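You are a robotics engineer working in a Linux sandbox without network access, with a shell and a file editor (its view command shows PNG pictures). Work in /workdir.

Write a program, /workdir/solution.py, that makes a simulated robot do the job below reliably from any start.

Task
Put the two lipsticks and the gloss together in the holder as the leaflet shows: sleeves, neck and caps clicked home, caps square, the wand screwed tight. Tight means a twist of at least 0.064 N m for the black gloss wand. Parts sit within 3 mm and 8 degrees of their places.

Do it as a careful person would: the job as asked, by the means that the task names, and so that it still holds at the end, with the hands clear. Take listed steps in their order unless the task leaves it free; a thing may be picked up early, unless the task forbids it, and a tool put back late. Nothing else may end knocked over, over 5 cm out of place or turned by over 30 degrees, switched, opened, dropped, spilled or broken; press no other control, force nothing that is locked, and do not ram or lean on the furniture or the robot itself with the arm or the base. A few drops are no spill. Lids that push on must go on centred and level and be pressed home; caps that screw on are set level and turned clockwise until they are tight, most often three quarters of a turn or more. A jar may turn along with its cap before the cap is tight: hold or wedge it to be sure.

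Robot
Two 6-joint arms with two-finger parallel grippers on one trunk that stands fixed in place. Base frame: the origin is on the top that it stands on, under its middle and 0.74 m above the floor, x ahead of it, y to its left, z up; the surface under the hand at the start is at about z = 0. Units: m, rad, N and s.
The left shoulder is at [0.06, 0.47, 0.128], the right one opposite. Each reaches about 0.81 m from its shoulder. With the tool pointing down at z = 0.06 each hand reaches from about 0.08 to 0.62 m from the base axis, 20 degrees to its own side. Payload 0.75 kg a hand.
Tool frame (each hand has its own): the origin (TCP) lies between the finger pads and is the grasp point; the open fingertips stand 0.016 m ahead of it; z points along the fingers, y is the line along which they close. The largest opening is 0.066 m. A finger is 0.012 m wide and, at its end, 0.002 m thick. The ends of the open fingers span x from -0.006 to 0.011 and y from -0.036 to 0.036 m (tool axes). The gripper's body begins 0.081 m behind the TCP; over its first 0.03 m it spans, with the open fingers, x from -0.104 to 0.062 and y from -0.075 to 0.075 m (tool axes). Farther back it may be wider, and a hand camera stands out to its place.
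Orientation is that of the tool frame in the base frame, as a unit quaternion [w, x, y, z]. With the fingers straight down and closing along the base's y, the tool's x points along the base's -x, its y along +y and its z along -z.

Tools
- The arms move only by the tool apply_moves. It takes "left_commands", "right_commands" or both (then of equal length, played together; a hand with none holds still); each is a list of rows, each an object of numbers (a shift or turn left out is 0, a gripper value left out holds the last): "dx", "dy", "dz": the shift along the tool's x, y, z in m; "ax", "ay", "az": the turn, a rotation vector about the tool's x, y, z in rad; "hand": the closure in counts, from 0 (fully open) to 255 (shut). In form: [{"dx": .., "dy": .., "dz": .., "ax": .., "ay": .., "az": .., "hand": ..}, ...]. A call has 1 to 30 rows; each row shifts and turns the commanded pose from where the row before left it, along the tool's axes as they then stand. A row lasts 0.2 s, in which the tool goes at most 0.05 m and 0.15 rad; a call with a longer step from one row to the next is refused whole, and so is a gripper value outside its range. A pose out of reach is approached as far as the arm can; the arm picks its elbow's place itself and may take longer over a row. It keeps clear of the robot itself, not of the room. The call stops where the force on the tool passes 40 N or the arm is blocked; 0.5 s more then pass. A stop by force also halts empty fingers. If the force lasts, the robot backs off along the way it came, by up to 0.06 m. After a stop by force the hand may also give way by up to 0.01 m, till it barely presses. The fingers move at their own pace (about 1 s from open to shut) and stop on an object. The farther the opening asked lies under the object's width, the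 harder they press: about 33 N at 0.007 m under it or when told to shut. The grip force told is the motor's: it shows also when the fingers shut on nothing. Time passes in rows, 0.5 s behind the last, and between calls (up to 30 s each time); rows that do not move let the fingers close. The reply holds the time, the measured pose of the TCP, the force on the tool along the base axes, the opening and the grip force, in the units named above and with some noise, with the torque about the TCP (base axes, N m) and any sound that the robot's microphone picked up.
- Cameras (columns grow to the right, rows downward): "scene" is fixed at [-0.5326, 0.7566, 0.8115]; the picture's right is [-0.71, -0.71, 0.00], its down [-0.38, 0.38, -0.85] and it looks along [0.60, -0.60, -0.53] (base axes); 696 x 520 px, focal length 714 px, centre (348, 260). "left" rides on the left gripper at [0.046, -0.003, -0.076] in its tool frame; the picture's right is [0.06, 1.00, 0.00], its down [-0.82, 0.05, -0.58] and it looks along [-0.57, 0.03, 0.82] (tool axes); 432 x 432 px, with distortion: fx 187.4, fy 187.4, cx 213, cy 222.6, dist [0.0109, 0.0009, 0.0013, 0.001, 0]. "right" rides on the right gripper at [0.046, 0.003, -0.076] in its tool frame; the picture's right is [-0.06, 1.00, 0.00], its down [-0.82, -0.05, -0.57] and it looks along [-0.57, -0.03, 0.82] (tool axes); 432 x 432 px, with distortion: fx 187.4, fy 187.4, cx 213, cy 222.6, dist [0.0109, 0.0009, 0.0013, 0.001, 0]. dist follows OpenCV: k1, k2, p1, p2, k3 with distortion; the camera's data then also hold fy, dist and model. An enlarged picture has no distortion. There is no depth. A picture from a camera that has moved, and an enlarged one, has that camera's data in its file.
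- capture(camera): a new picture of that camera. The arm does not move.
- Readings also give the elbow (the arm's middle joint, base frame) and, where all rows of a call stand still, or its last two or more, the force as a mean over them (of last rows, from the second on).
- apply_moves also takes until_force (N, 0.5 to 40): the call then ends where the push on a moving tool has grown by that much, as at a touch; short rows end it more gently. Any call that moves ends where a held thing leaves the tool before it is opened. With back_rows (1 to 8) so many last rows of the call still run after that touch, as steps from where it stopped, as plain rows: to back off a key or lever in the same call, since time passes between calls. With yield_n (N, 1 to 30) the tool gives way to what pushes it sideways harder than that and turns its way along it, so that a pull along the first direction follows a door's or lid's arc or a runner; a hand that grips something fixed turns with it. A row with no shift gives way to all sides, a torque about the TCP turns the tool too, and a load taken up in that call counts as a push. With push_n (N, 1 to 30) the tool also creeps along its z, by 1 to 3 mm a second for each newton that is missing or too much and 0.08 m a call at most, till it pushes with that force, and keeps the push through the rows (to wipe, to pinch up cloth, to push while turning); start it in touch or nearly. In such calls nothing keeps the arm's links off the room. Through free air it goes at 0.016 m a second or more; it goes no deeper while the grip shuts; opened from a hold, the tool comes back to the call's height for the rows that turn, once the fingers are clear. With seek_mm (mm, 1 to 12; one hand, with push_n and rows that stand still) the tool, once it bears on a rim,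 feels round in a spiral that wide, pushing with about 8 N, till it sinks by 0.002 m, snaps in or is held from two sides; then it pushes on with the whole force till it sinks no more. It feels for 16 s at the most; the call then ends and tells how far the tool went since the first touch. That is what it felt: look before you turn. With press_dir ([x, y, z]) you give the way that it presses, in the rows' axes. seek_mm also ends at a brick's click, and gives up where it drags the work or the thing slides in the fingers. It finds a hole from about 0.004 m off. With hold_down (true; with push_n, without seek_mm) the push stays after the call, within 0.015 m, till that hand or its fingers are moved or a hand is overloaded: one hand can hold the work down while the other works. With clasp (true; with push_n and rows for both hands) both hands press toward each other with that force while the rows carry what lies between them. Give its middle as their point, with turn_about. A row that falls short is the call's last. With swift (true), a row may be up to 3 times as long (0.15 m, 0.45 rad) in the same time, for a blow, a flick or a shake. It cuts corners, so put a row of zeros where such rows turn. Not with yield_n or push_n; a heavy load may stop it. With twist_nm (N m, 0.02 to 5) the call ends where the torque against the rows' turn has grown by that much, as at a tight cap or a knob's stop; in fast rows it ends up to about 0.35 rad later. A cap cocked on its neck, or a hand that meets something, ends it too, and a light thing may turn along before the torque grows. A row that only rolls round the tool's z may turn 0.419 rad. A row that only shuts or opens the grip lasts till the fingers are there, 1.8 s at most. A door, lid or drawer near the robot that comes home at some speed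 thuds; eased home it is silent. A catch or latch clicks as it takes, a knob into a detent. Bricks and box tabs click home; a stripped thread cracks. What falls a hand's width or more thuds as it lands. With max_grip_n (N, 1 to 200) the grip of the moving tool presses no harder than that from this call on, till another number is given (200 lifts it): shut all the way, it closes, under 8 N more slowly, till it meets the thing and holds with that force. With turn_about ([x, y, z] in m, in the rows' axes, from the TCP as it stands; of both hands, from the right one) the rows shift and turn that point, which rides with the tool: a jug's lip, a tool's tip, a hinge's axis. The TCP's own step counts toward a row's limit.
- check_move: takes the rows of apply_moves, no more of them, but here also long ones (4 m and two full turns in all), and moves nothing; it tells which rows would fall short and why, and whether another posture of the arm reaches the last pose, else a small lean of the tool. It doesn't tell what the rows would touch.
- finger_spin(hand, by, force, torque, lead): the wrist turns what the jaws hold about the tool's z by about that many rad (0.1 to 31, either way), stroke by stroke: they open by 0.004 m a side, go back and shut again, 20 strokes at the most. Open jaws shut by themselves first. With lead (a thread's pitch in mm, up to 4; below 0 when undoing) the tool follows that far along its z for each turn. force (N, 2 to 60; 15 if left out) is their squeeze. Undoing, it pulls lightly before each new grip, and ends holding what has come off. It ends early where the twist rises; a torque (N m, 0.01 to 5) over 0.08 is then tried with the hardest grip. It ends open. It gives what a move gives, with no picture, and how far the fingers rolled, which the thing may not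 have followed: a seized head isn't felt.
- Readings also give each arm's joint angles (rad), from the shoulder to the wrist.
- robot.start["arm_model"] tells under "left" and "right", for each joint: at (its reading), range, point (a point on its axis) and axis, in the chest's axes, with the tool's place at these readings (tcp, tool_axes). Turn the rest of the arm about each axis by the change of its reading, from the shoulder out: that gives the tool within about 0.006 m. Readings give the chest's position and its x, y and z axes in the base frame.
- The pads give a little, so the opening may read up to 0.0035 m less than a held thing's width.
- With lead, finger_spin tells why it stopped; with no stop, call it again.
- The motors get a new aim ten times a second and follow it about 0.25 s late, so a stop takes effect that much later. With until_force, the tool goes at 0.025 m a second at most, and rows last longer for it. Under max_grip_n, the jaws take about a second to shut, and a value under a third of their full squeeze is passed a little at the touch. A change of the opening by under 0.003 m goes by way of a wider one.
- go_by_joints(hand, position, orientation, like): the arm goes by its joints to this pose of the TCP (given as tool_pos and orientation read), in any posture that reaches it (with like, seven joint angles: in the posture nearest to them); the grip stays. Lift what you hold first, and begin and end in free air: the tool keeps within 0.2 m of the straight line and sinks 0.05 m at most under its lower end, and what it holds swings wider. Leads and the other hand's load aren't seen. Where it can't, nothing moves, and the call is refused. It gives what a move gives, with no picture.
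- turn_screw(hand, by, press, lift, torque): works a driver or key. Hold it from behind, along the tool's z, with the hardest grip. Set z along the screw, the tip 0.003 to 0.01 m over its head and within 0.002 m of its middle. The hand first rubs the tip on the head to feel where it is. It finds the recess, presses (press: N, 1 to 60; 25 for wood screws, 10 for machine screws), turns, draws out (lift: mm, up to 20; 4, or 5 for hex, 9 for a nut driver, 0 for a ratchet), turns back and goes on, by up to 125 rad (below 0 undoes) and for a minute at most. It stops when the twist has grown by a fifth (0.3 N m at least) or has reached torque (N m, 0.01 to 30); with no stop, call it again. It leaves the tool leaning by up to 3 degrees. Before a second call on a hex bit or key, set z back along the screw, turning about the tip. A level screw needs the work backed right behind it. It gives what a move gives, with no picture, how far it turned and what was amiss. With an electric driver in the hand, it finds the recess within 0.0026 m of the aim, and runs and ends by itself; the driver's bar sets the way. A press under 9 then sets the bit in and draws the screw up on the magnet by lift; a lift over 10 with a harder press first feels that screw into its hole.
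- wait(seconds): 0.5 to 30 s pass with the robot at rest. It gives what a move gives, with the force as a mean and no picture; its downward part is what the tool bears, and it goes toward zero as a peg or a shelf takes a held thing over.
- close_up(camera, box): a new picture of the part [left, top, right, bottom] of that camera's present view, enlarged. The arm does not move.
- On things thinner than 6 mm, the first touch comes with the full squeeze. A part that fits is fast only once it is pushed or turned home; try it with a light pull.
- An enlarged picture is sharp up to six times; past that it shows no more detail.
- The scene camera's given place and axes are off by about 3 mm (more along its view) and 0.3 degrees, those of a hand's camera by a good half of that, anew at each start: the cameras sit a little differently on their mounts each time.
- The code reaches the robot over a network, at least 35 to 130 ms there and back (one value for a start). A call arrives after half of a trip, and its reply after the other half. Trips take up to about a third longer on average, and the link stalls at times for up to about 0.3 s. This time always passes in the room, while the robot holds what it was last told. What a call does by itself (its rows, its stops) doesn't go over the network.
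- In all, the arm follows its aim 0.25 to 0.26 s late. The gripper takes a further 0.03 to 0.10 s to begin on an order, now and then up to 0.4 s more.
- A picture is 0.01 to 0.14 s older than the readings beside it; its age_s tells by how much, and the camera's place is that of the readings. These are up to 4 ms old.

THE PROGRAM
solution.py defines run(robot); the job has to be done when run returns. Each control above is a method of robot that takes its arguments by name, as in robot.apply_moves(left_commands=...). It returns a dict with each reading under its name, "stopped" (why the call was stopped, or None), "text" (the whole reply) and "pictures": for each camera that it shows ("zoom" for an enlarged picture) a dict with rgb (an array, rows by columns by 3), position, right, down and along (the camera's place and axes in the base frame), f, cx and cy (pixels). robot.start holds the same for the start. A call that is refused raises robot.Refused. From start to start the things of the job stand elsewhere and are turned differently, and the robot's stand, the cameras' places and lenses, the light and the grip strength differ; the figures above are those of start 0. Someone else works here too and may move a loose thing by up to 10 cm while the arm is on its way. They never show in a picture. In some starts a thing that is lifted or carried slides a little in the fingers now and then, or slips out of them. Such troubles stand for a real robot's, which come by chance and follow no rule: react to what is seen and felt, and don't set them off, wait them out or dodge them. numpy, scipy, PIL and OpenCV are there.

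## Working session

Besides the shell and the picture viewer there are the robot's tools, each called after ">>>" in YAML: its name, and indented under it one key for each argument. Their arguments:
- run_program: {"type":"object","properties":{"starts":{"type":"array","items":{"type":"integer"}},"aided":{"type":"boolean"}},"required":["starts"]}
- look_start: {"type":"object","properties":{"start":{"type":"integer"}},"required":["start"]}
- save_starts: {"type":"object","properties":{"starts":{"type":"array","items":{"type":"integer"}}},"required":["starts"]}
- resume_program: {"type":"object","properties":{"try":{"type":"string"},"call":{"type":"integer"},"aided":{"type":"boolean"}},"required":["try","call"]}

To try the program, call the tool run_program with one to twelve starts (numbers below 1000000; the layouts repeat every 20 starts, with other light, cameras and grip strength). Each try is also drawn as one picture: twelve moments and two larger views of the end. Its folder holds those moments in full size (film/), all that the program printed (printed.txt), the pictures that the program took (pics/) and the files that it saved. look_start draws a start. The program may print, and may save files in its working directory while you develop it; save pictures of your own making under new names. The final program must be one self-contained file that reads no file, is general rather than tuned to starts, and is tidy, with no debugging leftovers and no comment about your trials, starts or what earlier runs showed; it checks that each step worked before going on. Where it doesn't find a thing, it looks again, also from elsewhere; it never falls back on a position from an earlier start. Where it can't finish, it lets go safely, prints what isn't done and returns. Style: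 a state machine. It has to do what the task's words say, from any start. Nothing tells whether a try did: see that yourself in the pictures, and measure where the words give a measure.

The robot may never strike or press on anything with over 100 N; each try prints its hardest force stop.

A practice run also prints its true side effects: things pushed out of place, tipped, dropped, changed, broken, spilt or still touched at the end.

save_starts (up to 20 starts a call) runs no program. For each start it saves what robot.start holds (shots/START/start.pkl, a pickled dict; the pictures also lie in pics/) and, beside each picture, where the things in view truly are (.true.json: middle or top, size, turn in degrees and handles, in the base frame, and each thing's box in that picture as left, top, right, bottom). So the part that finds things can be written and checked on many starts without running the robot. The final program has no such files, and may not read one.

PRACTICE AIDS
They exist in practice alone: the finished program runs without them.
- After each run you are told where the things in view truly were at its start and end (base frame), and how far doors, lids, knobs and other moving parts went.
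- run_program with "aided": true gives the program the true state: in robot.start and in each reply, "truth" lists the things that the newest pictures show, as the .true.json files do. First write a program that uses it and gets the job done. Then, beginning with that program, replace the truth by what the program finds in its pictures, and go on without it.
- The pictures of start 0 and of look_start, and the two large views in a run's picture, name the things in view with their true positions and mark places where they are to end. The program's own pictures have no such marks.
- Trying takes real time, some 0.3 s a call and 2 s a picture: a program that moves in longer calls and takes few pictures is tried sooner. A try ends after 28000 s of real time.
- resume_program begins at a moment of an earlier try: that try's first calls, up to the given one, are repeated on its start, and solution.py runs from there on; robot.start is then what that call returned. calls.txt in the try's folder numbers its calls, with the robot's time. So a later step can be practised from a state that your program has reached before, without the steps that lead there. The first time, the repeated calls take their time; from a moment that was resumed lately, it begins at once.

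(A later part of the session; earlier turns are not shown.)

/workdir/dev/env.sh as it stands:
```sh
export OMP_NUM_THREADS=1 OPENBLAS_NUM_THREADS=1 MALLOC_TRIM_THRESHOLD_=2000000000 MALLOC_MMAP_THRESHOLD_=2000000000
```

```bash
cd /workdir; cat src/f_scene.py src/g_finding.py; cat dev/lib.py dev/data.py dev/t11.py dev/t12.py dev/t15.py
```

```text
# ---------------------------------------------------------------------------- the scene

CELL = 3 * MM


@dataclass(eq=False)
class Part:
    name: str
    solid: Solid
    colour: str
    pose: np.ndarray = None  # of its foot, None while it is held or lost
    views: list = field(default_factory=list)  # those that show it at this pose
    rival: np.ndarray = None  # a pose with the ends changed over that the views allow as well

    @property
    def middle(self):
        return carry(self.pose, self.solid.middle)

    def lose(self):
        self.pose, self.views, self.rival = None, [], None


def box_clearance(box, points):
    T, half = box
    gap = np.abs(carry(inverse(T), points)) - half
    return np.linalg.norm(np.maximum(gap, 0), axis=-1) + np.minimum(gap.max(-1), 0)


class Scene:
    """The fixed things on the table and the parts' last known places."""

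    def __init__(self, calibration, parts):
        self.calibration, self.parts = calibration, parts
        self.leaflet = self.clutter = None

    @property
    def blocks(self):
        board, holder = self.calibration.board, self.calibration.holder
        return [(board @ T, half) for T, half in [BOARD_SLAB, *BOARD_BLOCKS]] + [(holder @ HOLDER_BLOCK[0], HOLDER_BLOCK[1])]

    def floor(self, points):
        """The height of the table, the board or a block under points."""
        level = np.zeros(points.shape[:-1])
        for T, half in self.blocks:
            over = (np.abs(carry(inverse(T), points)[..., :2]) < half[:2]).all(-1)
            level[over] = 2 * half[2]
        return level

    def leaflet_clearance(self, points):
        x, y, z = np.moveaxis(carry(inverse(self.leaflet), points), -1, 0)
        before = (LEAFLET_LEAN * z - x) / np.hypot(1, LEAFLET_LEAN)
        return np.maximum(np.maximum(before, np.abs(y) - LEAFLET_WIDTH / 2), z - LEAFLET_HEIGHT)

    def clutter_gap(self, points):
        """How far points lie, seen from above, from the large things beside the board."""
        corner, gaps = self.clutter
        return sample(gaps, (points[..., 1::-1] - corner[::-1]) / CELL)

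    def others(self, part=None):
        return [other for other in self.parts if other is not part and other.pose is not None]

    def vacant(self, part, T):
        """Whether the part can have that pose without lying in another thing."""
        core = carry(T, part.solid.core)
        return self.leaflet_clearance(core).min() > 0 and all(
            other.solid.clearance(carry(inverse(other.pose), core)).min() > 0
            and part.solid.clearance(carry(inverse(T) @ other.pose, other.solid.core)).min() > 0
            for other in self.others(part))

    def lookalikes(self, view, colour):
        """The pixels of fixed things that share a part's colour."""
        mask = np.zeros(view.hidden.shape, np.uint8)
        view.cover(mask, carry(self.leaflet, [z * LEAFLET_SLOPE + (0, y, 0) for z in np.linspace(0, LEAFLET_HEIGHT, 6)
                                              for y in np.linspace(-0.5, 0.5, 9) * LEAFLET_WIDTH]))
        labels = self.calibration.holder @ HOLDER_LABELS[0], HOLDER_LABELS[1]
        for T, half in self.blocks[1:] if colour == "plain" else [labels]:
            view.cover(mask, carry(T, BOX_CORNERS * half))
        return cv2.dilate(mask, np.ones((5, 5), np.uint8))

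    def rested(self, solid, poses):
        """The poses moved up or down till the solid lies on what is under it."""
        points = carry_each(poses, solid.hull)
        poses = poses.copy()
        poses[:, 2, 3] += (self.floor(points) - points[..., 2]).max(1)
        return poses

    def find_leaflet(self, views):
        """Places the leaflet by the border between its paper and the table."""
        board = self.calibration.board
        border = LEAFLET.rows[:, :3]
        inward = 3 * MM * np.where(LEAFLET.rows[:, 3:4] == 0, LEAFLET_SLOPE, -np.sign(border) * (0, 1, 0))

        def contrast(place):
            T = board @ flat_pose(*place)
            total = 0
            for view in views:
                inside, outside = view.project(carry(T, [border + inward, border - inward]))
                paper = sample(view.colours["plain"], inside) * sample(view.colours["ground"], outside)
                total += (paper * view.shows(inside)).sum()
            return total

        place = (0.15, 0, 0)
        for xs, ys, yaws in ((np.arange(-0.03, 0.12, 0.003), [0], np.arange(-6, 7, 1.5) * DEG),
                             ([0], np.arange(-0.2, 0.2, 0.004), [0])):
            along = about_z(place[2])[:2, :2]
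            place = max((place + np.r_[along @ (x, y), yaw] for x in xs for y in ys for yaw in yaws), key=contrast)
        start = board @ flat_pose(*place)
        x, _, _ = adjust(lambda poses, reach: [Match(v, LEAFLET, T, reach) for v, T in zip(views, poses)],
                         lambda x: [inverse(v.pose) @ start @ flat_pose(*x) for v in views],
                         np.zeros(3), about_zero(5 * MM, 5 * MM, 2 * DEG), (6, 4, 3))
        self.leaflet = start @ flat_pose(*x)


# ---------------------------------------------------------------------------- finding parts

LEVELS = np.arange(5, 75, 6) * MM
LEAST_LIKENESS = {"plain": 0.1, "black": 0.2, "gold": 0.2, "petal": 0.25, "garnet": 0.25, "coral": 0.25}
SURE_MARGIN = 12


def likeness(solid, colour, poses, views):
    """How well each pose explains the views' edges and colours, in mm of edge, and the length of edge seen."""
    total, length = np.zeros(len(poses)), np.zeros(len(poses))
    for view in views:
        seen = inverse(view.pose) @ poses
        points, tangents, weights, outer = solid.outline(-np.einsum("nij,ni->nj", seen[:, :3, :3], seen[:, :3, 3]))
        points, tangents = carry_each(seen, points), tangents @ seen[:, :3, :3].transpose(0, 2, 1)
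        pixels, core = view.pixels(points), view.pixels(carry_each(seen, solid.core))
        x, y = np.moveaxis(unit(tangents[..., :2] - points[..., :2] / points[..., 2:] * tangents[..., 2:]), 2, 0)
        grain = sample(view.grain, pixels)
        edge = grain[..., 0] * (y * y - x * x) - 2 * grain[..., 1] * x * y
        across = np.stack([-y, x], 2)
        across *= np.sign((across * (pixels - core.mean(1, keepdims=True))).sum(2, keepdims=True))
        across *= 1.5 + 0.8 * MM * view.focal / np.maximum(points[..., 2:], 0.03)
        tint = view.colours[colour]
        border = sample(tint, pixels - across) - sample(tint, pixels + across)
        filling = sample(tint, core).mean(1, keepdims=True)
        weights = weights * view.shows(pixels) / MM
        total += (weights * (edge - 0.3 + outer * (0.4 * border + 0.5 * filling - 0.15))).sum(1)
        length += weights.sum(1)
    return total, length


def moved(solid, poses, steps):
    """The poses shifted, and turned about the solid's middle, along the base axes."""
    turns = Rotation.from_rotvec(steps[:, 3:]).as_matrix() @ poses[:, :3, :3]
    return stacked(carry_each(poses, solid.middle[None])[:, 0] + steps[:, :3] - turns @ solid.middle, turns)


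def climb(solid, colour, poses, views, spread, settle=None):
    """A random search for the likeliest pose near some poses: its likeness per mm of edge, and the pose."""
    random = np.random.default_rng(0)
    for scale in (1, 1, 0.7, 0.5, 0.3, 0.2):
        best = poses[np.argsort(-likeness(solid, colour, poses, views)[0])[:8]]
        steps = random.normal(size=(120, 6)) * scale * spread
        steps[:len(best)] = 0
        poses = moved(solid, np.resize(best, (120, 4, 4)), steps)
        poses = settle(solid, poses) if settle else poses
    total, length = likeness(solid, colour, poses, views)
    k = total.argmax()
    return total[k] / (length[k] + 60), poses[k]


def fit(solid, T, views, doubts, start=None):
    """The pose near T whose edges lie on those in the views; the fit begins at start."""
    start = T if start is None else start
    step = np.r_[carry(start, solid.middle) - carry(T, solid.middle), turn_vector(start[:3, :3] @ T[:3, :3].T)]

    def place(x):
        return moved(solid, T[None], x[None])[0]

    step, _, _ = adjust(lambda poses, reach: [Match(view, solid, P, reach) for view, P in zip(views, poses)],
                        lambda x: [inverse(view.pose) @ place(x) for view in views],
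                        step, about_zero(*doubts), (5, 4, 3), noise=1.5)
    return place(step)


def facing(views, point, count=8):
    """The views that show a point largest."""
    showing = [view for view in views if view.shows(view.project(point), -20)]
    return sorted(showing, key=lambda view: np.linalg.norm(view.pose[:3, 3] - point) / view.focal)[:count]


def at_rest(solid, T):
    """The pose turned onto the nearest way of resting on a level face, and the angle that this takes."""
    up = T[2, :3]
    tilt = solid.rests[np.abs(solid.rests - np.arccos(np.clip(up[2], -1, 1))).argmin()]
    side = np.arctan2(up[1], up[0])
    side -= wrapped(side, np.pi / 2) * solid.square
    level = T[:3, :3] @ about_z(side) @ about_y(tilt) @ UP
    angle = angle_between(level, UP)
    return moved(solid, T[None], np.r_[0, 0, 0, angle * unit(np.cross(level, UP))][None])[0], angle


def reversals(solid, T):
    """The pose, and the others in which the solid fills about the same space."""
    turns = [np.eye(3), about_y(np.pi)]
    if solid.square and solid.length < 1.2 * solid.width:
        turns += [about_z(k * np.pi / 2) @ about_y(np.pi / 2) for k in range(4)]
    if solid.slant:
        turns = [R @ about_z(k * np.pi / 4) for R in turns for k in range(8)]
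    return np.array([T @ pose(solid.middle - R @ solid.middle, R) for R in turns])


def place_part(scene, part, T, views):
    """Sets a loose part's pose from a rough one and the views of it, telling its ends apart where they allow."""
    solid = part.solid
    level, angle = at_rest(solid, T)
    if angle < 8 * DEG:
        T, doubts = scene.rested(solid, level[None])[0], np.r_[2 * MM, 2 * MM, 0.3 * MM, 0.5 * DEG, 0.5 * DEG, 6 * DEG]
    else:
        doubts = np.r_[[2 * MM] * 3, [4 * DEG] * 3]
    options = reversals(solid, T)
    scores = np.where(options[:, 2, 2] < -0.9, -SURE_MARGIN, 0.0)
    for k, option in enumerate(scene.rested(solid, options)):
        options[k] = fit(solid, option, views, doubts)
        for view in views:
            own = fit(solid, options[k], [view], np.r_[[0.7 * MM] * 3, [DEG] * 3])
            scores[k] += likeness(solid, part.colour, own[None], [view])[0][0]
    best = scores.argmax()
    scores[options[:, :3, 2] @ options[best, :3, 2] > 0.7] -= 1e3
    part.pose, part.views = options[best], views
    part.margin = scores[best] + 1e3 - scores.max()
    part.rival = options[scores.argmax()] if part.margin < SURE_MARGIN else None


def peaks(values, places, spacing, least, count):
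    """The places of the highest local maxima."""
    top = (values == ndimage.maximum_filter(values, spacing)) & (values > least)
    return places[top][np.argsort(-values[top])[:count]]


class Search:
    """Looks for lost parts in a set of views, within a box on the table."""

    SPREAD = np.r_[[1.5 * MM] * 3, 3 * DEG, 3 * DEG, 6 * DEG]

    def __init__(self, scene, views, low, high):
        self.scene, self.views = scene, views
        self.grid = np.stack(np.meshgrid(np.arange(low[0], high[0], CELL), np.arange(low[1], high[1], CELL), LEVELS,
                                         indexing="ij"), -1)
        self.pixels = [view.project(self.grid).astype(np.float32) for view in views]
        self.shown = [view.shows(pixels) for view, pixels in zip(views, self.pixels)]
        self.free = (self.grid[..., 2] > scene.floor(self.grid) + 2 * MM) & (scene.leaflet_clearance(self.grid) > 0)
        for part in scene.others():
            self.free &= part.solid.clearance(carry(inverse(part.pose), self.grid)) > 3 * MM
        self.volumes = {}

    def volume(self, colour):
        """For each cell, the share of the views that show that colour there."""
        if colour not in self.volumes:
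            votes, voters = 0, 0.5
            for view, pixels, shown in zip(self.views, self.pixels, self.shown):
                fixed = self.scene.lookalikes(view, colour)
                view.colours[colour][fixed > 0] = 0
                votes += shown * sample(view.colours[colour], pixels)
                voters += shown * (1 - 0.75 * sample(fixed, pixels))
            self.volumes[colour] = self.free * votes / voters
        return self.volumes[colour]

    def colour_spots(self, colour):
        """The places where a colour gathers, the likeliest first."""
        columns = ndimage.gaussian_filter(self.volume(colour), (1, 1, 0.5)).max(2)
        return peaks(ndimage.white_tophat(columns, 13), self.grid[:, :, 0], 7, 0.12, 10)

    def ring_spots(self, solid):
        """The places where a ring shows at the height of a standing solid's top."""
        low, high = self.grid[0, 0, 0], self.grid[-1, -1, 0]
        tops = np.stack(np.meshgrid(np.arange(low[0], high[0], MM), np.arange(low[1], high[1], MM), [0.0]), -1)[:, :, 0]
        tops[..., 2] = np.minimum(self.scene.floor(tops), BOARD_TOP) + solid.length
        votes, voters = 0, 0.5
        for view in self.views:
            pixels = view.project(tops)
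            shown = view.shows(pixels)[..., None]
            votes, voters = votes + shown * grain_of(sample(view.image, pixels), 0.7), voters + shown
        x, y = np.meshgrid(np.arange(-10, 11), np.arange(-10, 11))
        band = np.exp(-(np.hypot(x, y) - solid.sections[-1, 2] / 2 / MM + 0.5) ** 2)
        rings = sum(cv2.filter2D((votes / voters)[..., k], -1, wave(2 * np.arctan2(y, x)) * band / band.sum())
                    for k, wave in enumerate((np.cos, np.sin)))
        return peaks(rings, tops, 15, 0.15, 5)

    def poses_over(self, part, spot):
        """Poses in which the part covers a spot and much of its colour, standing, leaning or lying."""
        solid, count = part.solid, 6000
        random = np.random.default_rng(0)
        tilts = random.choice([0, 0, 0, 28, 68, 90, 90, 90, 90, 110, 180], count) * DEG
        turns = about_z(random.uniform(0, 2 * np.pi, count)) @ about_y(tilts)
        pins = solid.core[random.integers(len(solid.core), size=count)]
        places = spot - (turns @ pins[..., None])[..., 0] + random.normal(size=(count, 3)) * 2 * MM
        poses = self.scene.rested(solid, stacked(places, turns))
        cells = (carry_each(poses, solid.core) - self.grid[0, 0, 0]) / (CELL, CELL, LEVELS[1] - LEVELS[0])
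        filling = ndimage.map_coordinates(self.volume(part.colour), np.moveaxis(cells, 2, 0), order=1).mean(1)
        return poses[np.argsort(-filling)[:400]]

    def candidates(self, part):
        """The poses that the part may have, each after its likeness."""
        starts = [self.poses_over(part, spot) for spot in self.colour_spots(part.colour)]
        if not part.solid.square:
            starts += [pose(top - part.solid.length * UP)[None] for top in self.ring_spots(part.solid)]
        return [climb(part.solid, part.colour, poses, facing(self.views, carry(poses[0], part.solid.middle)),
                      self.SPREAD, self.scene.rested) for poses in starts]

    def oddness(self, part, T):
        """What to take off the likeness of a pose on a block or on clutter, which can mimic a part."""
        core = carry(T, part.solid.core)
        on_clutter = part.colour in ("plain", "black") and self.scene.clutter_gap(core).mean() < 6 * MM
        return 0.2 * (self.scene.floor(core).mean() > 2 * BOARD_TOP) + 0.25 * on_clutter

    def map_clutter(self):
        """Notes the large things beside the board: the cloth and the robot's own feet."""
        large = ndimage.grey_opening(ndimage.median_filter(self.volume("plain")[:, :, 0], 3), 9) > 0.35
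        large[0, 0] = True
        gaps = ndimage.distance_transform_edt(~large) - ndimage.distance_transform_edt(large)
        self.scene.clutter = self.grid[0, 0, 0, :2], gaps * CELL

    def locate(self, parts):
        """Gives each of the parts the likeliest pose that no other part takes up."""
        found = [(score - self.oddness(part, T), part, T) for part in parts for score, T in self.candidates(part)]
        self.found = found
        for score, part, T in sorted(found, key=lambda candidate: -candidate[0]):
            if part.pose is None and score > LEAST_LIKENESS[part.colour] and self.scene.vacant(part, T):
                place_part(self.scene, part, T, facing(self.views, carry(T, part.solid.middle), 6))
                part.score = score
import glob,pickle,sys,time
for f in sorted(glob.glob('/workdir/src/[a-y]_*.py')): exec(compile(open(f).read(),f,'exec'))
from sheet import sheet
np.set_printoptions(precision=3,suppress=True,linewidth=200)
class FakeRobot:
    def __init__(s,start): s.start=start
def dots(view,shape,T,im=None,col=(255,255,0),scale=2):
    if im is None: im=cv2.resize(view.rgb,None,fx=scale,fy=scale,interpolation=cv2.INTER_CUBIC)
    P=shape.edges(inverse(T)[:3,3],False)[0]; Q=carry(T,P)
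    for u in view.pixels(Q[Q[:,2]>0.02]):
        if abs(u).max()<2000: cv2.circle(im,tuple(((u+.5)*scale-.5).round().astype(int)),1,col,-1)
    return im
from lib import *
import os
def replay(path, verbose=False):
    """replays the calibration; returns cal, arms, survey views, close views, truth (calibrated frame)"""
    D=pickle.load(open(path,'rb')); st=D['start']
    cal=Calibration(); arms={h:Arm(FakeRobot(st),h,cal) for h in('left','right')}
    views=[View(st['pictures'][c]) for c in('left','right','scene')]
    for a,v in zip(arms.values(),views): v.hide_fingers(a.mount,a.opening,3*MM)
    cal.place_board(find_board(views))
    for a,v in zip(arms.values(),views): a.place_view(v)
    out=[]
    for l in D['log']:
        if l['tag']=='scene': continue
        v=View(dict(l['pic'],rgb=cv2.imdecode(l['pic']['rgb'],1))); v.tag=l['tag']; a=arms[l['arm']]; a.opening=l['opening']; v.arm=l['arm']
        a.place_view(v); v.board=cal.board; v.opening=a.opening; v.cam=a.camera_in_tool; out.append(v)
        if verbose: print(l['arm'],v.tag,np.array(v.agreement),cal.x[:3]*1000)
    for v in out: v.pose=cal.board@inverse(v.board)@v.pose
    T={k:dict(t) for k,t in D['truth'].items()}
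    b=T['green work board']; M=cal.board@inverse(flat_pose(*b['centre'][:2],(b['yaw']+90)*DEG))
    for t in T.values(): t['centre']=carry(M,t['centre']); t['yaw']=None if t.get('yaw') is None else t['yaw']+np.arctan2(M[1,0],M[0,0])/DEG
    return dict(x=cal.x,P=cal.covariance,truth=T,views=[dict(rgb=v.rgb,f=v.focal,c=v.centre,pose=v.pose,tag=v.tag,arm=v.arm,opening=v.opening,cam=v.cam,agreement=v.agreement) for v in out])
def load(s):
    c=f'/tmp/cache_{s}.pkl'
    if not os.path.exists(c): pickle.dump(replay(f'/workdir/data/{s}.pkl'),open(c,'wb'))
    D=pickle.load(open(c,'rb')); cal=Calibration(); cal.x=D['x']; cal.covariance=D['P']; survey,close=[],[]
    for d in D['views']:
        P=d['pose']; v=View(dict(rgb=d['rgb'],f=d['f'],cx=d['c'][0]+.5,cy=d['c'][1]+.5,position=P[:3,3],right=P[:3,0],down=P[:3,1],along=P[:3,2]))
        v.tag=d['tag']; v.arm=d['arm']; v.agreement=d['agreement']; v.hide_fingers(d['cam'],d['opening'],0.5*MM); v.tool=v.pose@inverse(d['cam']); v.cam=d['cam']; v.opening=d['opening']; cal.balance(v,cal.greens[v.arm])
        (survey if 'survey' in v.tag else close).append(v)
    return cal,survey,close,D['truth']
def crop(v,p,half,size=160,rgb=None):
    u=v.project(np.array(p)); r=half*v.focal/carry(inverse(v.pose),p)[2]
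    A=np.array([[2*r/size,0,u[0]-r],[0,2*r/size,u[1]-r]])
    return cv2.warpAffine(v.rgb if rgb is None else rgb,A,(size,size),flags=cv2.INTER_CUBIC|cv2.WARP_INVERSE_MAP)
STARTS=list(range(200,220))
from data import *
PARTS=[('garnet lipstick case',CASE,'garnet'),('petal lipstick case',CASE,'petal'),('coral gloss tube',TUBE,'coral'),('gold twist sleeve',SLEEVE,'gold'),('silver twist sleeve',SLEEVE,'plain'),('garnet lipstick bullet',BULLET,'garnet'),('petal lipstick bullet',BULLET,'petal'),('garnet lipstick cap',CAP,'garnet'),('petal lipstick cap',CAP,'petal'),('white wiper neck',NECK,'plain')]
def scene_of(s):
    cal,sv,cl,T=load(s); sc=Scene(cal,[Part(*p) for p in PARTS]); sc.find_leaflet([v for v in sv if 'full' in v.tag or 'survey 1' in v.tag])
    return sc,[v for v in sv if 'full' not in v.tag],cl,T,pickle.load(open(f'/workdir/data/ref{s}.pkl','rb'))
if __name__=='__main__':
  ims=[];lab=[]
  for s in map(int,sys.argv[1:]):
    sc,sv,cl,T,ref=scene_of(s); B=sc.calibration.board[:3,3]; t0=time.time()
    S=Search(sc,sv,B+(-0.32,-0.42,0),B+(0.24,0.42,0))
    for c in ('garnet','petal','coral','gold','plain'):
        im=np.repeat((ndimage.gaussian_filter(S.volume(c),(1,1,0.5)).max(2)*255).astype(np.uint8)[...,None],3,2)
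        for p in sc.parts:
            if p.colour==c: cv2.circle(im,tuple(((T[p.name]['centre']-S.low)[1::-1]/CELL).astype(int)),12,(255,0,0),1)
        ims.append(im); lab.append(f'{s} {c}')
    print(time.time()-t0)
  sheet(ims,5,(350,234),lab)
from t11 import *
for s in map(int,sys.argv[1:]):
    sc,sv,cl,T,ref=scene_of(s); B=sc.calibration.board[:3,3]; t0=time.time()
    loose=list(sc.parts); sc.parts.append(Part('wand',WAND,'black',sc.calibration.board@pose((0.08,-0.215,0.016))))
    S=Search(sc,sv,B+(-0.32,-0.42,0),B+(0.24,0.42,0)); S.map_clutter(); S.locate(loose)
    for p in loose:
        R=ref[p.name]; c=carry(R,p.solid.middle)
        if p.pose is None: print(s,p.name,'MISS <<<'); continue
        d=np.linalg.norm(carry(p.pose,p.solid.length/2*UP)-T[p.name]['centre'])/MM; a=angle_between(p.pose[:3,2],R[:3,2])/DEG
        false=max([f[0] for f in S.found if f[1] is p and np.linalg.norm(carry(f[2],p.solid.middle)-c)>0.02 and sc.vacant(p,f[2])]+[0])
        print(s,f"{p.name:24s} tilt {T[p.name]['tilt']:3d} score {p.score:.2f} false {false:.2f} d {d:.1f} ang {a:3.0f} margin {p.margin:.0f}",'<<<' if d>2 or 8<a<170 else '', '?' if p.rival is not None else '')
    print('time',time.time()-t0)
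    pickle.dump(dict(leaflet=sc.leaflet,poses={p.name:p.pose for p in sc.parts},clutter=sc.clutter),open(f'/workdir/data/found{s}.pkl','wb'))
from t11 import *
for s in map(int,sys.argv[1:]):
    sc,sv,cl,T,ref=scene_of(s)
    for p in sc.parts:
        if T[p.name]['tilt']<5 and p.solid is not NECK: continue
        R=ref[p.name]; out=[]
        for v in [v for v in cl if v.tag=='close '+p.name]:
            _,P=climb(p.solid,p.colour,R[None],[v],np.r_[[1.5*MM]*3,2*DEG,2*DEG,3*DEG],sc.rested)
            place_part(sc,p,P,[v]); out.append('%4.0f (%3.0f, sight %3.0f)'%(p.margin,angle_between(p.pose[:3,2],R[:3,2])/DEG,angle_between(unit(v.pose[:3,3]-p.middle),R[:3,2])/DEG))
        print(s,f'{p.name:24s}',T[p.name]['tilt'],*out)
```

```bash
cd /workdir; cat dev/xbase.py dev/ex10.py dev/ex11.py; head -40 truth_all.txt
```

```text
import pickle, time
np.set_printoptions(precision=2, suppress=True, linewidth=200)
LOG = []
def setup(robot):
    cal = Calibration(); CAL.append(cal)
    arms = {h: Arm(robot, h, cal) for h in ("left", "right")}
    views = [View(robot.start["pictures"][c]) for c in ("left", "right", "scene")]
    for a, v in zip(arms.values(), views): v.hide_fingers(a.mount, a.opening, 3 * MM)
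    cal.place_board(find_board(views))
    for a, v in zip(arms.values(), views): a.place_view(v)
    return cal, arms
def go(arm, T, step=0.04):
    return arm.follow(arm.line(T, step))
def err(arm, T):
    M = arm.tool
    return np.r_[(carry(M, FINGER_TIP) - carry(T, FINGER_TIP)) / MM, turn_vector(M[:3, :3] @ T[:3, :3].T) / DEG]
TRUTH = {}
def note(reply):
    for t in reply.get("truth", []): TRUTH[t["name"]] = t
CAL = []
def find(name):
    t = dict([t for n, t in TRUTH.items() if all(w in n for w in name.split())][0])
    b = TRUTH["green work board"]
    M = CAL[0].board @ inverse(flat_pose(*b["centre"][:2], (b["yaw"] + 90) * DEG))
    t["centre"] = carry(M, t["centre"])
    return t
def brief(name):
    t = find(name); return f"{name}: {np.array(t['centre'])*1000} yaw {t['yaw']} tilt {t['tilt']} z {t['foot_top_z']}"
def shot(arm, box=(0, 0, 432, 432), tag="", cal=True):
    r = arm.robot.close_up(camera=arm.name, box=[int(b) for b in box]); note(r)
    v = View(r["pictures"]["zoom"])
    if cal: arm.place_view(v)
    LOG.append(dict(tag=tag, pic=r["pictures"]["zoom"], truth=r.get("truth"), arm=arm.name, pose=v.pose, tool=arm.tool, opening=arm.opening, holder=arm.calibration.holder, board=arm.calibration.board))
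    return v
def save(): pickle.dump(LOG, open("log.pkl", "wb"))
def warm(cal, arms, which=("right", "left")):
    B = cal.board[:3, 3]
    if "left" not in which: go(arms["left"], pose((0.27, 0.42, 0.22), tool_axes(0)))
    for h, s in (("right", -1), ("left", 1)):
        if h not in which: continue
        a = arms[h]
        for p, hd in (((-0.12, 0.08, 0.17), 0), ((-0.05, 0.17, 0.15), -60), ((-0.02, 0.2, 0.15), -110)):
            go(a, pose(B + np.multiply(p, (1, s, 1)), tool_axes(s * hd * DEG))); shot(a, tag="warm")
        go(a, pose((0.27, 0.42 * s, 0.22), tool_axes(0)))
def travel(arm, T, z=0.15):
    M = arm.tool
    path = []
    if M[2, 3] < z - 0.005: go(arm, shifted(M, (0, 0, z - M[2, 3])), 0.02)
    go(arm, shifted(T, (0, 0, max(0, z - T[2, 3]))))
    go(arm, T, 0.02)
def tip_pose(p, R): return pose(np.array(p) - R @ FINGER_TIP, R)
def say(arm, tag):
    r = arm.reply; n = arm.name
    extra = [l for l in r["text"].split("\n") if not l.startswith(("left", "right", "time_s", "chest", "stops so", "stopped"))]
    print(tag, "tip", carry(arm.tool, FINGER_TIP) / MM, "w %.1f g %.1f" % (arm.opening / MM, r[n + "_grip_force"]), "F", r[n + "_ft_force"], "t", r["time_s"], r["stopped"], extra)
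def grab(arm, name, heading, below, tilt=0, grip=200, back=0):
    t = find(name); c = np.array(t["centre"]); top = t["foot_top_z"][1]
    T = tip_pose((c[0], c[1], top - below * MM), tool_axes(heading * DEG, tilt * DEG))
    T = nudged(T, [back * MM, 0, 0, 0, 0, 0]); arm.set_opening(t["size"][0] + 0.014)
    above = shifted(T, (0, 0, below * MM + 0.008))
    travel(arm, above); arm.settle(above, 0.6 * MM, 4)
    go(arm, T, 0.01); arm.settle(T, 0.6 * MM, 4); say(arm, "at " + name)
    G = inverse(arm.tool) @ pose((c[0], c[1], t["foot_top_z"][0]), about_z(heading * DEG))
    G[1, 3] = 0
    arm.set_opening(0, max_grip_n=grip); say(arm, "shut")
    go(arm, shifted(arm.tool, (0, 0, 0.07)), 0.02); say(arm, "lifted")
    shot(arm, (113, 70, 313, 270), "held " + name, cal=False); print(brief(name), "expected foot", (arm.tool @ G)[:3, 3] / MM)
    return G
def pocket(cal, k): return carry(cal.holder, (0, k * POCKET_PITCH * MM, HOLDER_TOP))
def watch(arm, point, heading):
    R = tool_axes(heading * DEG, 25 * DEG)
    cam = pose((0, 0, 0), R) @ arm.camera_in_tool
    T = pose(point - 0.34 * (about_z(heading * DEG) @ unit(np.array([1, 0, -0.55]))) - cam[:3, 3], R)
    travel(arm, T)
def peek(arm, point, tag, half=36):
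    u = View.pixels(type("V", (), dict(centre=np.array([213, 222.6]), focal=187.4)), carry(inverse(arm.tool @ arm.camera_in_tool), point))
    u = np.clip(u, half, 432 - half)
    return shot(arm, (u[0] - half, u[1] - half, u[0] + half, u[1] + half), tag, cal=False)
def down_dir(arm): return [float(v) for v in -arm.tool[2, :3]]
def put(arm, G, name, k, rim, heading, depth, presses=(), off=(0, 0), release=True, limit=8):
    cal = arm.calibration
    def target(z):
        P = pocket(cal, k); P[2] = z; P[:2] += np.array(off) * MM
        return pose(P, about_z(heading * DEG + cal.x[5])) @ inverse(G)
    def foot(): return (arm.tool @ G)[:3, 3]
    travel(arm, target((rim + 18) * MM)); shot(arm, (113, 70, 313, 270), "over " + name)
    go(arm, target((rim + 6) * MM), 0.01); print("PUT", name, off)
    for step in range(30):
        z = foot()[2]
        if z < (rim - depth + 0.7) * MM: break
        T = target(max(z - (2 if z > (rim - 3) * MM else 4) * MM, (rim - depth - 1) * MM))
        arm.follow([arm.joints(T)]); F = arm.reply[arm.name + "_ft_force"]
        print("   ", (foot() - (T @ G)[:3, 3])[:2] / MM, "z %.1f" % (foot()[2] / MM), F, arm.reply.get("heard", ""))
        if F[2] > limit: break
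    for f in presses:
        arm.press(foot(), f); print("  press", f, (foot() - (T @ G)[:3, 3])[:2] / MM, "z %.1f" % (foot()[2] / MM), arm.reply[arm.name + "_ft_force"], "SNAP" if "heard" in arm.reply["text"] else "")
    shot(arm, (113, 70, 313, 270), "in " + name, cal=False); print(brief(name))
    if release: let_go(arm, name)
def let_go(arm, name):
    arm.rest(); arm.set_opening(find(name)["size"][0] + 0.012, max_grip_n=200)
    go(arm, shifted(arm.tool, (0, 0, 0.04)), 0.015); shot(arm, (113, 70, 313, 270), "after " + name); print("END", brief(name))
def park(arm): travel(arm, pose((0.27, 0.42 * np.sign(arm.linkage.shoulder[1]), 0.22), tool_axes(0)), 0.17)
def thaw(robot, blob):
    import base64
    d = pickle.loads(base64.b64decode(blob))
    cal = Calibration(); CAL.append(cal); cal.x, cal.covariance = d["x"], d["P"]; TRUTH.update(d["truth"])
    arms = {}
    r = robot.wait(seconds=0.5)
    for h in ("left", "right"):
        a = arms[h] = Arm.__new__(Arm); a.robot, a.name, a.calibration = robot, h, cal
        a.linkage = Linkage(d[h][0]); a.mount = d[h][1]; a.read(r); a.aim = d[h][2] if d[h][2] is not None else a.q
    return cal, arms, d["extra"]
def feasible(arm, T):
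    q = arm.joints(T)
    ok = (q > JOINT_LOW).all() and (q < JOINT_HIGH).all() and distance(arm.tool_at(q), T) < 0.002
    body = carry(T, [[x, y, z] for x in (-0.104, 0.062) for y in (-0.075, 0.075) for z in (-0.08, -0.13)] + [[0, 0, 0.016]])
    foot = CAL[0].board[0, 3] + 0.13
    return ok and (body[:, 0] < foot + 0.5 * body[:, 2] - 0.005).all() and body[:, 2].min() > 0.118 and np.hypot(*body[:, :2].T).min() > 0.06
def jgo(arm, T):
    q0, q1 = arm.q, arm.joints(T); A = arm.tool
    h0 = q0[5]
    n = int(max(np.abs(q1 - q0).max() / 0.1, distance(A, T) / 0.035)) + 2
    path = []
    for s in (1 - np.cos(np.linspace(0, np.pi, n + 1)[1:])) / 2:
        M = arm.tool_at(q0 + s * (q1 - q0))
        path.append(arm.joints(pose(A[:3, 3] + s * (T[:3, 3] - A[:3, 3]) + UP * 0.03 * np.sin(np.pi * s), M[:3, :3])))
    arm.follow(path)
def zoom_at(arm, point, half, tag):
    u = View.pixels(type("V", (), dict(centre=np.array([213, 222.6]), focal=187.4)), carry(inverse(arm.tool @ arm.camera_in_tool), point))
    u = np.clip(u, half, 432 - half)
    return shot(arm, (u[0] - half, u[1] - half, u[0] + half, u[1] + half), tag, cal=False)
def run(robot):
    note(robot.start)
    cal, arms = setup(robot); L, R = arms["left"], arms["right"]
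    jgo(L, pose((0.27, 0.45, 0.22), tool_axes(0)))
    for arm, s in ((R, -1), (L, 1)):
        for k, (x, y, hd) in enumerate(((-0.14, 0.17, 0), (0.0, 0.17, 0), (-0.05, 0.18, -90), (-0.05, 0.37, -90), (-0.30, 0.19, 0))):
            Rm = tool_axes(s * hd * DEG, 10 * DEG)
            T = pose(carry(cal.board, (x, s * y, 0.30)) - Rm @ arm.mount[:3, 3], Rm)
            if not feasible(arm, T): print("infeasible", arm.name, k, arm.joints(T))
            jgo(arm, T)
            if k in (0, 2): shot(arm, tag=f"survey {k} full")
            shot(arm, (0, 0, 228, 228), f"survey {k} a", cal=False); shot(arm, (204, 0, 432, 228), f"survey {k} b", cal=False)
        jgo(arm, pose((0.27, 0.45 * s, 0.22), tool_axes(0)))
    r = robot.capture(camera="scene"); note(r); LOG.append(dict(tag="scene", pic=r["pictures"]["scene"], truth=r["truth"]))
    names = [n for n in TRUTH if any(w in n for w in ("case", "bullet", "tube", "sleeve", "cap", "neck", "wand"))]
    for arm, s in ((R, -1), (L, 1)):
        for n in sorted(names, key=lambda n: -s * find(n)["centre"][1]):
            c = find(n)["centre"]
            if c[1] * s <= 0: continue
            out = np.arctan2(*(c - arm.linkage.shoulder)[1::-1]); done = []
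            options = [(out + dh * DEG, t * DEG, 0.122, 0) for t in (0, 10, 20, 30) for dh in (0, 40 * s, -40 * s)]
            sets = [options]
            for side in ((1, -1) if find(n)["tilt"] > 5 else (s,) if "silver" in n else ()):
                sets.append([(out + dh * side * DEG, t * DEG, 0.13, b) for dh in (90, 70, 50, 30) for t, b in ((25, 0.09), (15, 0.06), (35, 0.12))])
            for options in sets:
                for hd, t, z, b in options:
                    T = tip_pose(np.r_[c[:2], z] - b * about_z(hd)[:, 0] - 0.03 * np.sin(t) * about_z(hd)[:, 0], tool_axes(hd, t))
                    if feasible(arm, T):
                        jgo(arm, T); zoom_at(arm, c, 60, "close " + n); break
        jgo(arm, pose((0.27, 0.45 * s, 0.22), tool_axes(0)))
    for l in LOG: l["pic"] = dict(l["pic"], rgb=cv2.imencode(".png", l["pic"]["rgb"])[1])
    start = {k: v for k, v in robot.start.items()}
    pickle.dump(dict(log=LOG, start=start, truth=TRUTH, x=cal.x), open("data.pkl", "wb"))
def ok(arm, T):
    q = arm.joints(T)
    return (q > JOINT_LOW + 0.05).all() and (q < JOINT_HIGH - 0.05).all() and distance(arm.tool_at(q), T) < 0.002
def jgo(arm, T):
    q0, q1 = arm.q, arm.joints(T); A = arm.tool
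    n = int(max(np.abs(q1 - q0).max() / 0.1, distance(A, T) / 0.035)) + 2
    path = []
    for s in (1 - np.cos(np.linspace(0, np.pi, n + 1)[1:])) / 2:
        M = arm.tool_at(q0 + s * (q1 - q0))
        path.append(arm.joints(pose(A[:3, 3] + s * (T[:3, 3] - A[:3, 3]) + UP * 0.03 * np.sin(np.pi * s), M[:3, :3])))
    arm.follow(path)
def run(robot):
    note(robot.start)
    cal, arms = setup(robot); L, R = arms["left"], arms["right"]
    jgo(R, pose((0.27, -0.45, 0.22), tool_axes(0)))
    for x, y, hd in ((-0.14, 0.17, 0), (0.0, 0.17, 0), (-0.05, 0.18, -90), (-0.05, 0.37, -90)):
        Rm = tool_axes(hd * DEG, 10 * DEG); jgo(L, pose(carry(cal.board, (x, y, 0.30)) - Rm @ L.mount[:3, 3], Rm)); shot(L)
    L.set_opening(0.02)
    for tilt in (0, -30, -40, -50, -60, -70, 40, 50, 60, 70, 80):
        hd = -75 if tilt > 0 else -20
        p = (0.42, 0.36) if tilt > 0 else (0.30, 0.42)
        Rm = tool_axes(hd * DEG, tilt * DEG)
        guess = -min((Rm @ np.array(c) * MM)[2] for c in ((8.5, 0, 16), (-1.3, 0, 16), (62, 0, -76), (-104, 0, -81)))
        T = pose((*p, guess + 0.008), Rm)
        if not ok(L, T): print(tilt, "infeasible", L.joints(T)); continue
        jgo(L, shifted(T, (0, 0, 0.09))); go(L, T, 0.02); L.settle(T, MM, 2)
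        if tilt in (0, 50, 60, -40): shot(L, tag="low")
        base = None
        for k in range(25):
            z = L.tool[2, 3]; L.follow([L.joints(pose((*p, z - 0.003), Rm))]); F = L.reply["left_ft_force"][2]
            if F > 11 or L.reply["stopped"]: break
        M = L.tool
        print(tilt, "up", M[2, :3].round(4).tolist(), "z %.1f guess %.1f" % (M[2, 3] / MM, guess / MM), "F", F, k, "q", L.q)
        if tilt in (60, -50):
            r = robot.close_up(camera="scene", box=[0, 150, 260, 410]); cv2.imwrite(f"s{tilt}.png", r["pictures"]["zoom"]["rgb"][..., ::-1])
        L.rest(); go(L, shifted(M, (0, 0, 0.1)), 0.02)
    save()
--- 0
   black gloss wand [0.38, -0.225, 0.06] [0.019, 0.019, 0.088] 90.0 0 [0.016, 0.104] 
   coral gloss tube [0.396, -0.298, 0.033] [0.019, 0.019, 0.066] -126.0 0 [0.0, 0.066] 
   garnet lipstick bullet [0.441, -0.069, 0.006] [0.012, 0.012, 0.036] 90.0 90 [-0.003, 0.014] 
   garnet lipstick cap [0.322, 0.275, 0.026] [0.022, 0.022, 0.051] 13.0 0 [0.0, 0.051] 
   garnet lipstick case [0.395, 0.019, 0.02] [0.022, 0.022, 0.024] -33.0 0 [0.008, 0.032] 
   gold twist sleeve [0.268, 0.229, 0.032] [0.016, 0.016, 0.048] 100.0 0 [0.008, 0.056] 
   green work board [0.3, -0.01, 0.035] [0.54, 0.24, 0.07] -90.0 0 [0.0, 0.07] 
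   lip set leaflet [0.559, 0.019, 0.133] [0.42, 0.193, 0.265] -90.0 0 [0.0, 0.265] 
   petal lipstick bullet [0.191, 0.038, 0.026] [0.012, 0.012, 0.036] -68.0 0 [0.008, 0.044] 
   petal lipstick cap [0.158, 0.239, 0.026] [0.022, 0.022, 0.051] 1.0 0 [0.0, 0.051] 
   petal lipstick case [0.112, 0.07, 0.012] [0.022, 0.022, 0.024] 87.0 0 [0.0, 0.024] 
   silver twist sleeve [0.125, 0.006, 0.024] [0.016, 0.016, 0.048] 162.0 0 [0.0, 0.048] 
   steel lipstick holder [0.29, -0.01, 0.019] [0.184, 0.07, 0.022] -90.0 0 [0.008, 0.03] 
   white wash cloth [0.255, -0.442, 0.019] None None None None 
   white wiper neck [0.218, -0.058, 0.019] [0.018, 0.018, 0.022] -131.0 0 [0.008, 0.03] 
--- 1
   black gloss wand [0.38, -0.275, 0.06] [0.019, 0.019, 0.088] 90.0 0 [0.016, 0.104] 
   coral gloss tube [0.131, -0.28, 0.01] [0.019, 0.019, 0.066] 12.0 90 [0.0, 0.019] 
   garnet lipstick bullet [0.398, 0.02, 0.026] [0.012, 0.012, 0.036] 17.0 0 [0.008, 0.044] 
   garnet lipstick cap [0.439, 0.064, 0.026] [0.022, 0.022, 0.051] 46.0 0 [0.0, 0.051] 
   garnet lipstick case [0.384, -0.122, 0.02] [0.022, 0.022, 0.024] 41.0 0 [0.008, 0.032] 
   gold twist sleeve [0.242, 0.225, 0.024] [0.016, 0.016, 0.048] -130.0 0 [0.0, 0.048] 
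   green work board [0.3, -0.06, 0.035] [0.54, 0.24, 0.07] -90.0 0 [0.0, 0.07] 
   lip set leaflet [0.565, -0.06, 0.133] [0.42, 0.193, 0.265] -90.0 0 [0.0, 0.265] 
   petal lipstick bullet [0.131, -0.061, 0.018] [0.012, 0.012, 0.036] 179.0 0 [0.0, 0.036] 
   petal lipstick cap [0.221, 0.018, 0.034] [0.022, 0.022, 0.051] -160.0 0 [0.008, 0.059] 
   petal lipstick case [0.367, -0.074, 0.02] [0.022, 0.022, 0.024] 85.0 0 [0.008, 0.032] 
   silver twist sleeve [0.145, -0.123, 0.008] [0.016, 0.016, 0.048] -90.0 90 [-0.003, 0.019] 
   steel lipstick holder [0.29, -0.06, 0.019] [0.184, 0.07, 0.022] -90.0 0 [0.008, 0.03] 
   white wash cloth [0.255, -0.492, 0.019] None None None None 
   white wiper neck [0.321, -0.368, 0.011] [0.018, 0.018, 0.022] 6.0 0 [0.0, 0.022] 
--- 2
   black gloss wand [0.38, -0.225, 0.06] [0.019, 0.019, 0.088] 90.0 0 [0.016, 0.104] 
   coral gloss tube [0.438, -0.183, 0.033] [0.019, 0.019, 0.066] -152.0 0 [0.0, 0.066] 
   garnet lipstick bullet [0.37, -0.122, 0.026] [0.012, 0.012, 0.036] 139.0 0 [0.008, 0.044] 
   garnet lipstick cap [0.353, 0.107, 0.034] [0.022, 0.022, 0.051] 89.0 0 [0.008, 0.059] 
   garnet lipstick case [0.372, 0.2, 0.02] [0.022, 0.022, 0.024] 31.0 0 [0.008, 0.032] 
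   gold twist sleeve [0.386, 0.028, 0.032] [0.016, 0.016, 0.048] 132.0 0 [0.008, 0.056] 
   green work board [0.3, -0.01, 0.035] [0.54, 0.24, 0.07] -90.0 0 [0.0, 0.07] 
```

```bash
cd /workdir/dev; . ./env.sh; (python3 t12.py $(seq 200 209) > /tmp/t12a.txt 2>&1 &) ; (python3 t12.py $(seq 210 219) > /tmp/t12b.txt 2>&1 &); sleep 1; cat sheet.py; ls ../start0/pics ../shots/3 ../shots/3/pics
```

```text
import sys,pickle,numpy as np,cv2
def sheet(ims,cols,size,labels=None,path='/tmp/a.png'):
    rows=(len(ims)+cols-1)//cols
    W,H=(size,size) if np.isscalar(size) else size
    out=np.zeros((rows*H,cols*W,3),np.uint8)
    for i,im in enumerate(ims):
        t=cv2.resize(np.ascontiguousarray(im),(W,H),interpolation=cv2.INTER_AREA if im.shape[1]>W else cv2.INTER_CUBIC)
        if labels: cv2.putText(t,str(labels[i]),(2,12),0,0.42,(255,255,0),1)
        out[i//cols*H:(i//cols+1)*H,i%cols*W:(i%cols+1)*W]=t
    cv2.imwrite(path,out[...,::-1])
../shots/3:
pics
start.pkl

../shots/3/pics:
000_left.json
000_left.png
000_left.true.json
000_right.json
000_right.png
000_right.true.json
000_scene.json
000_scene.png
000_scene.true.json

../start0/pics:
000_left.json
000_left.png
000_right.json
000_right.png
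000_scene.json
000_scene.png
```

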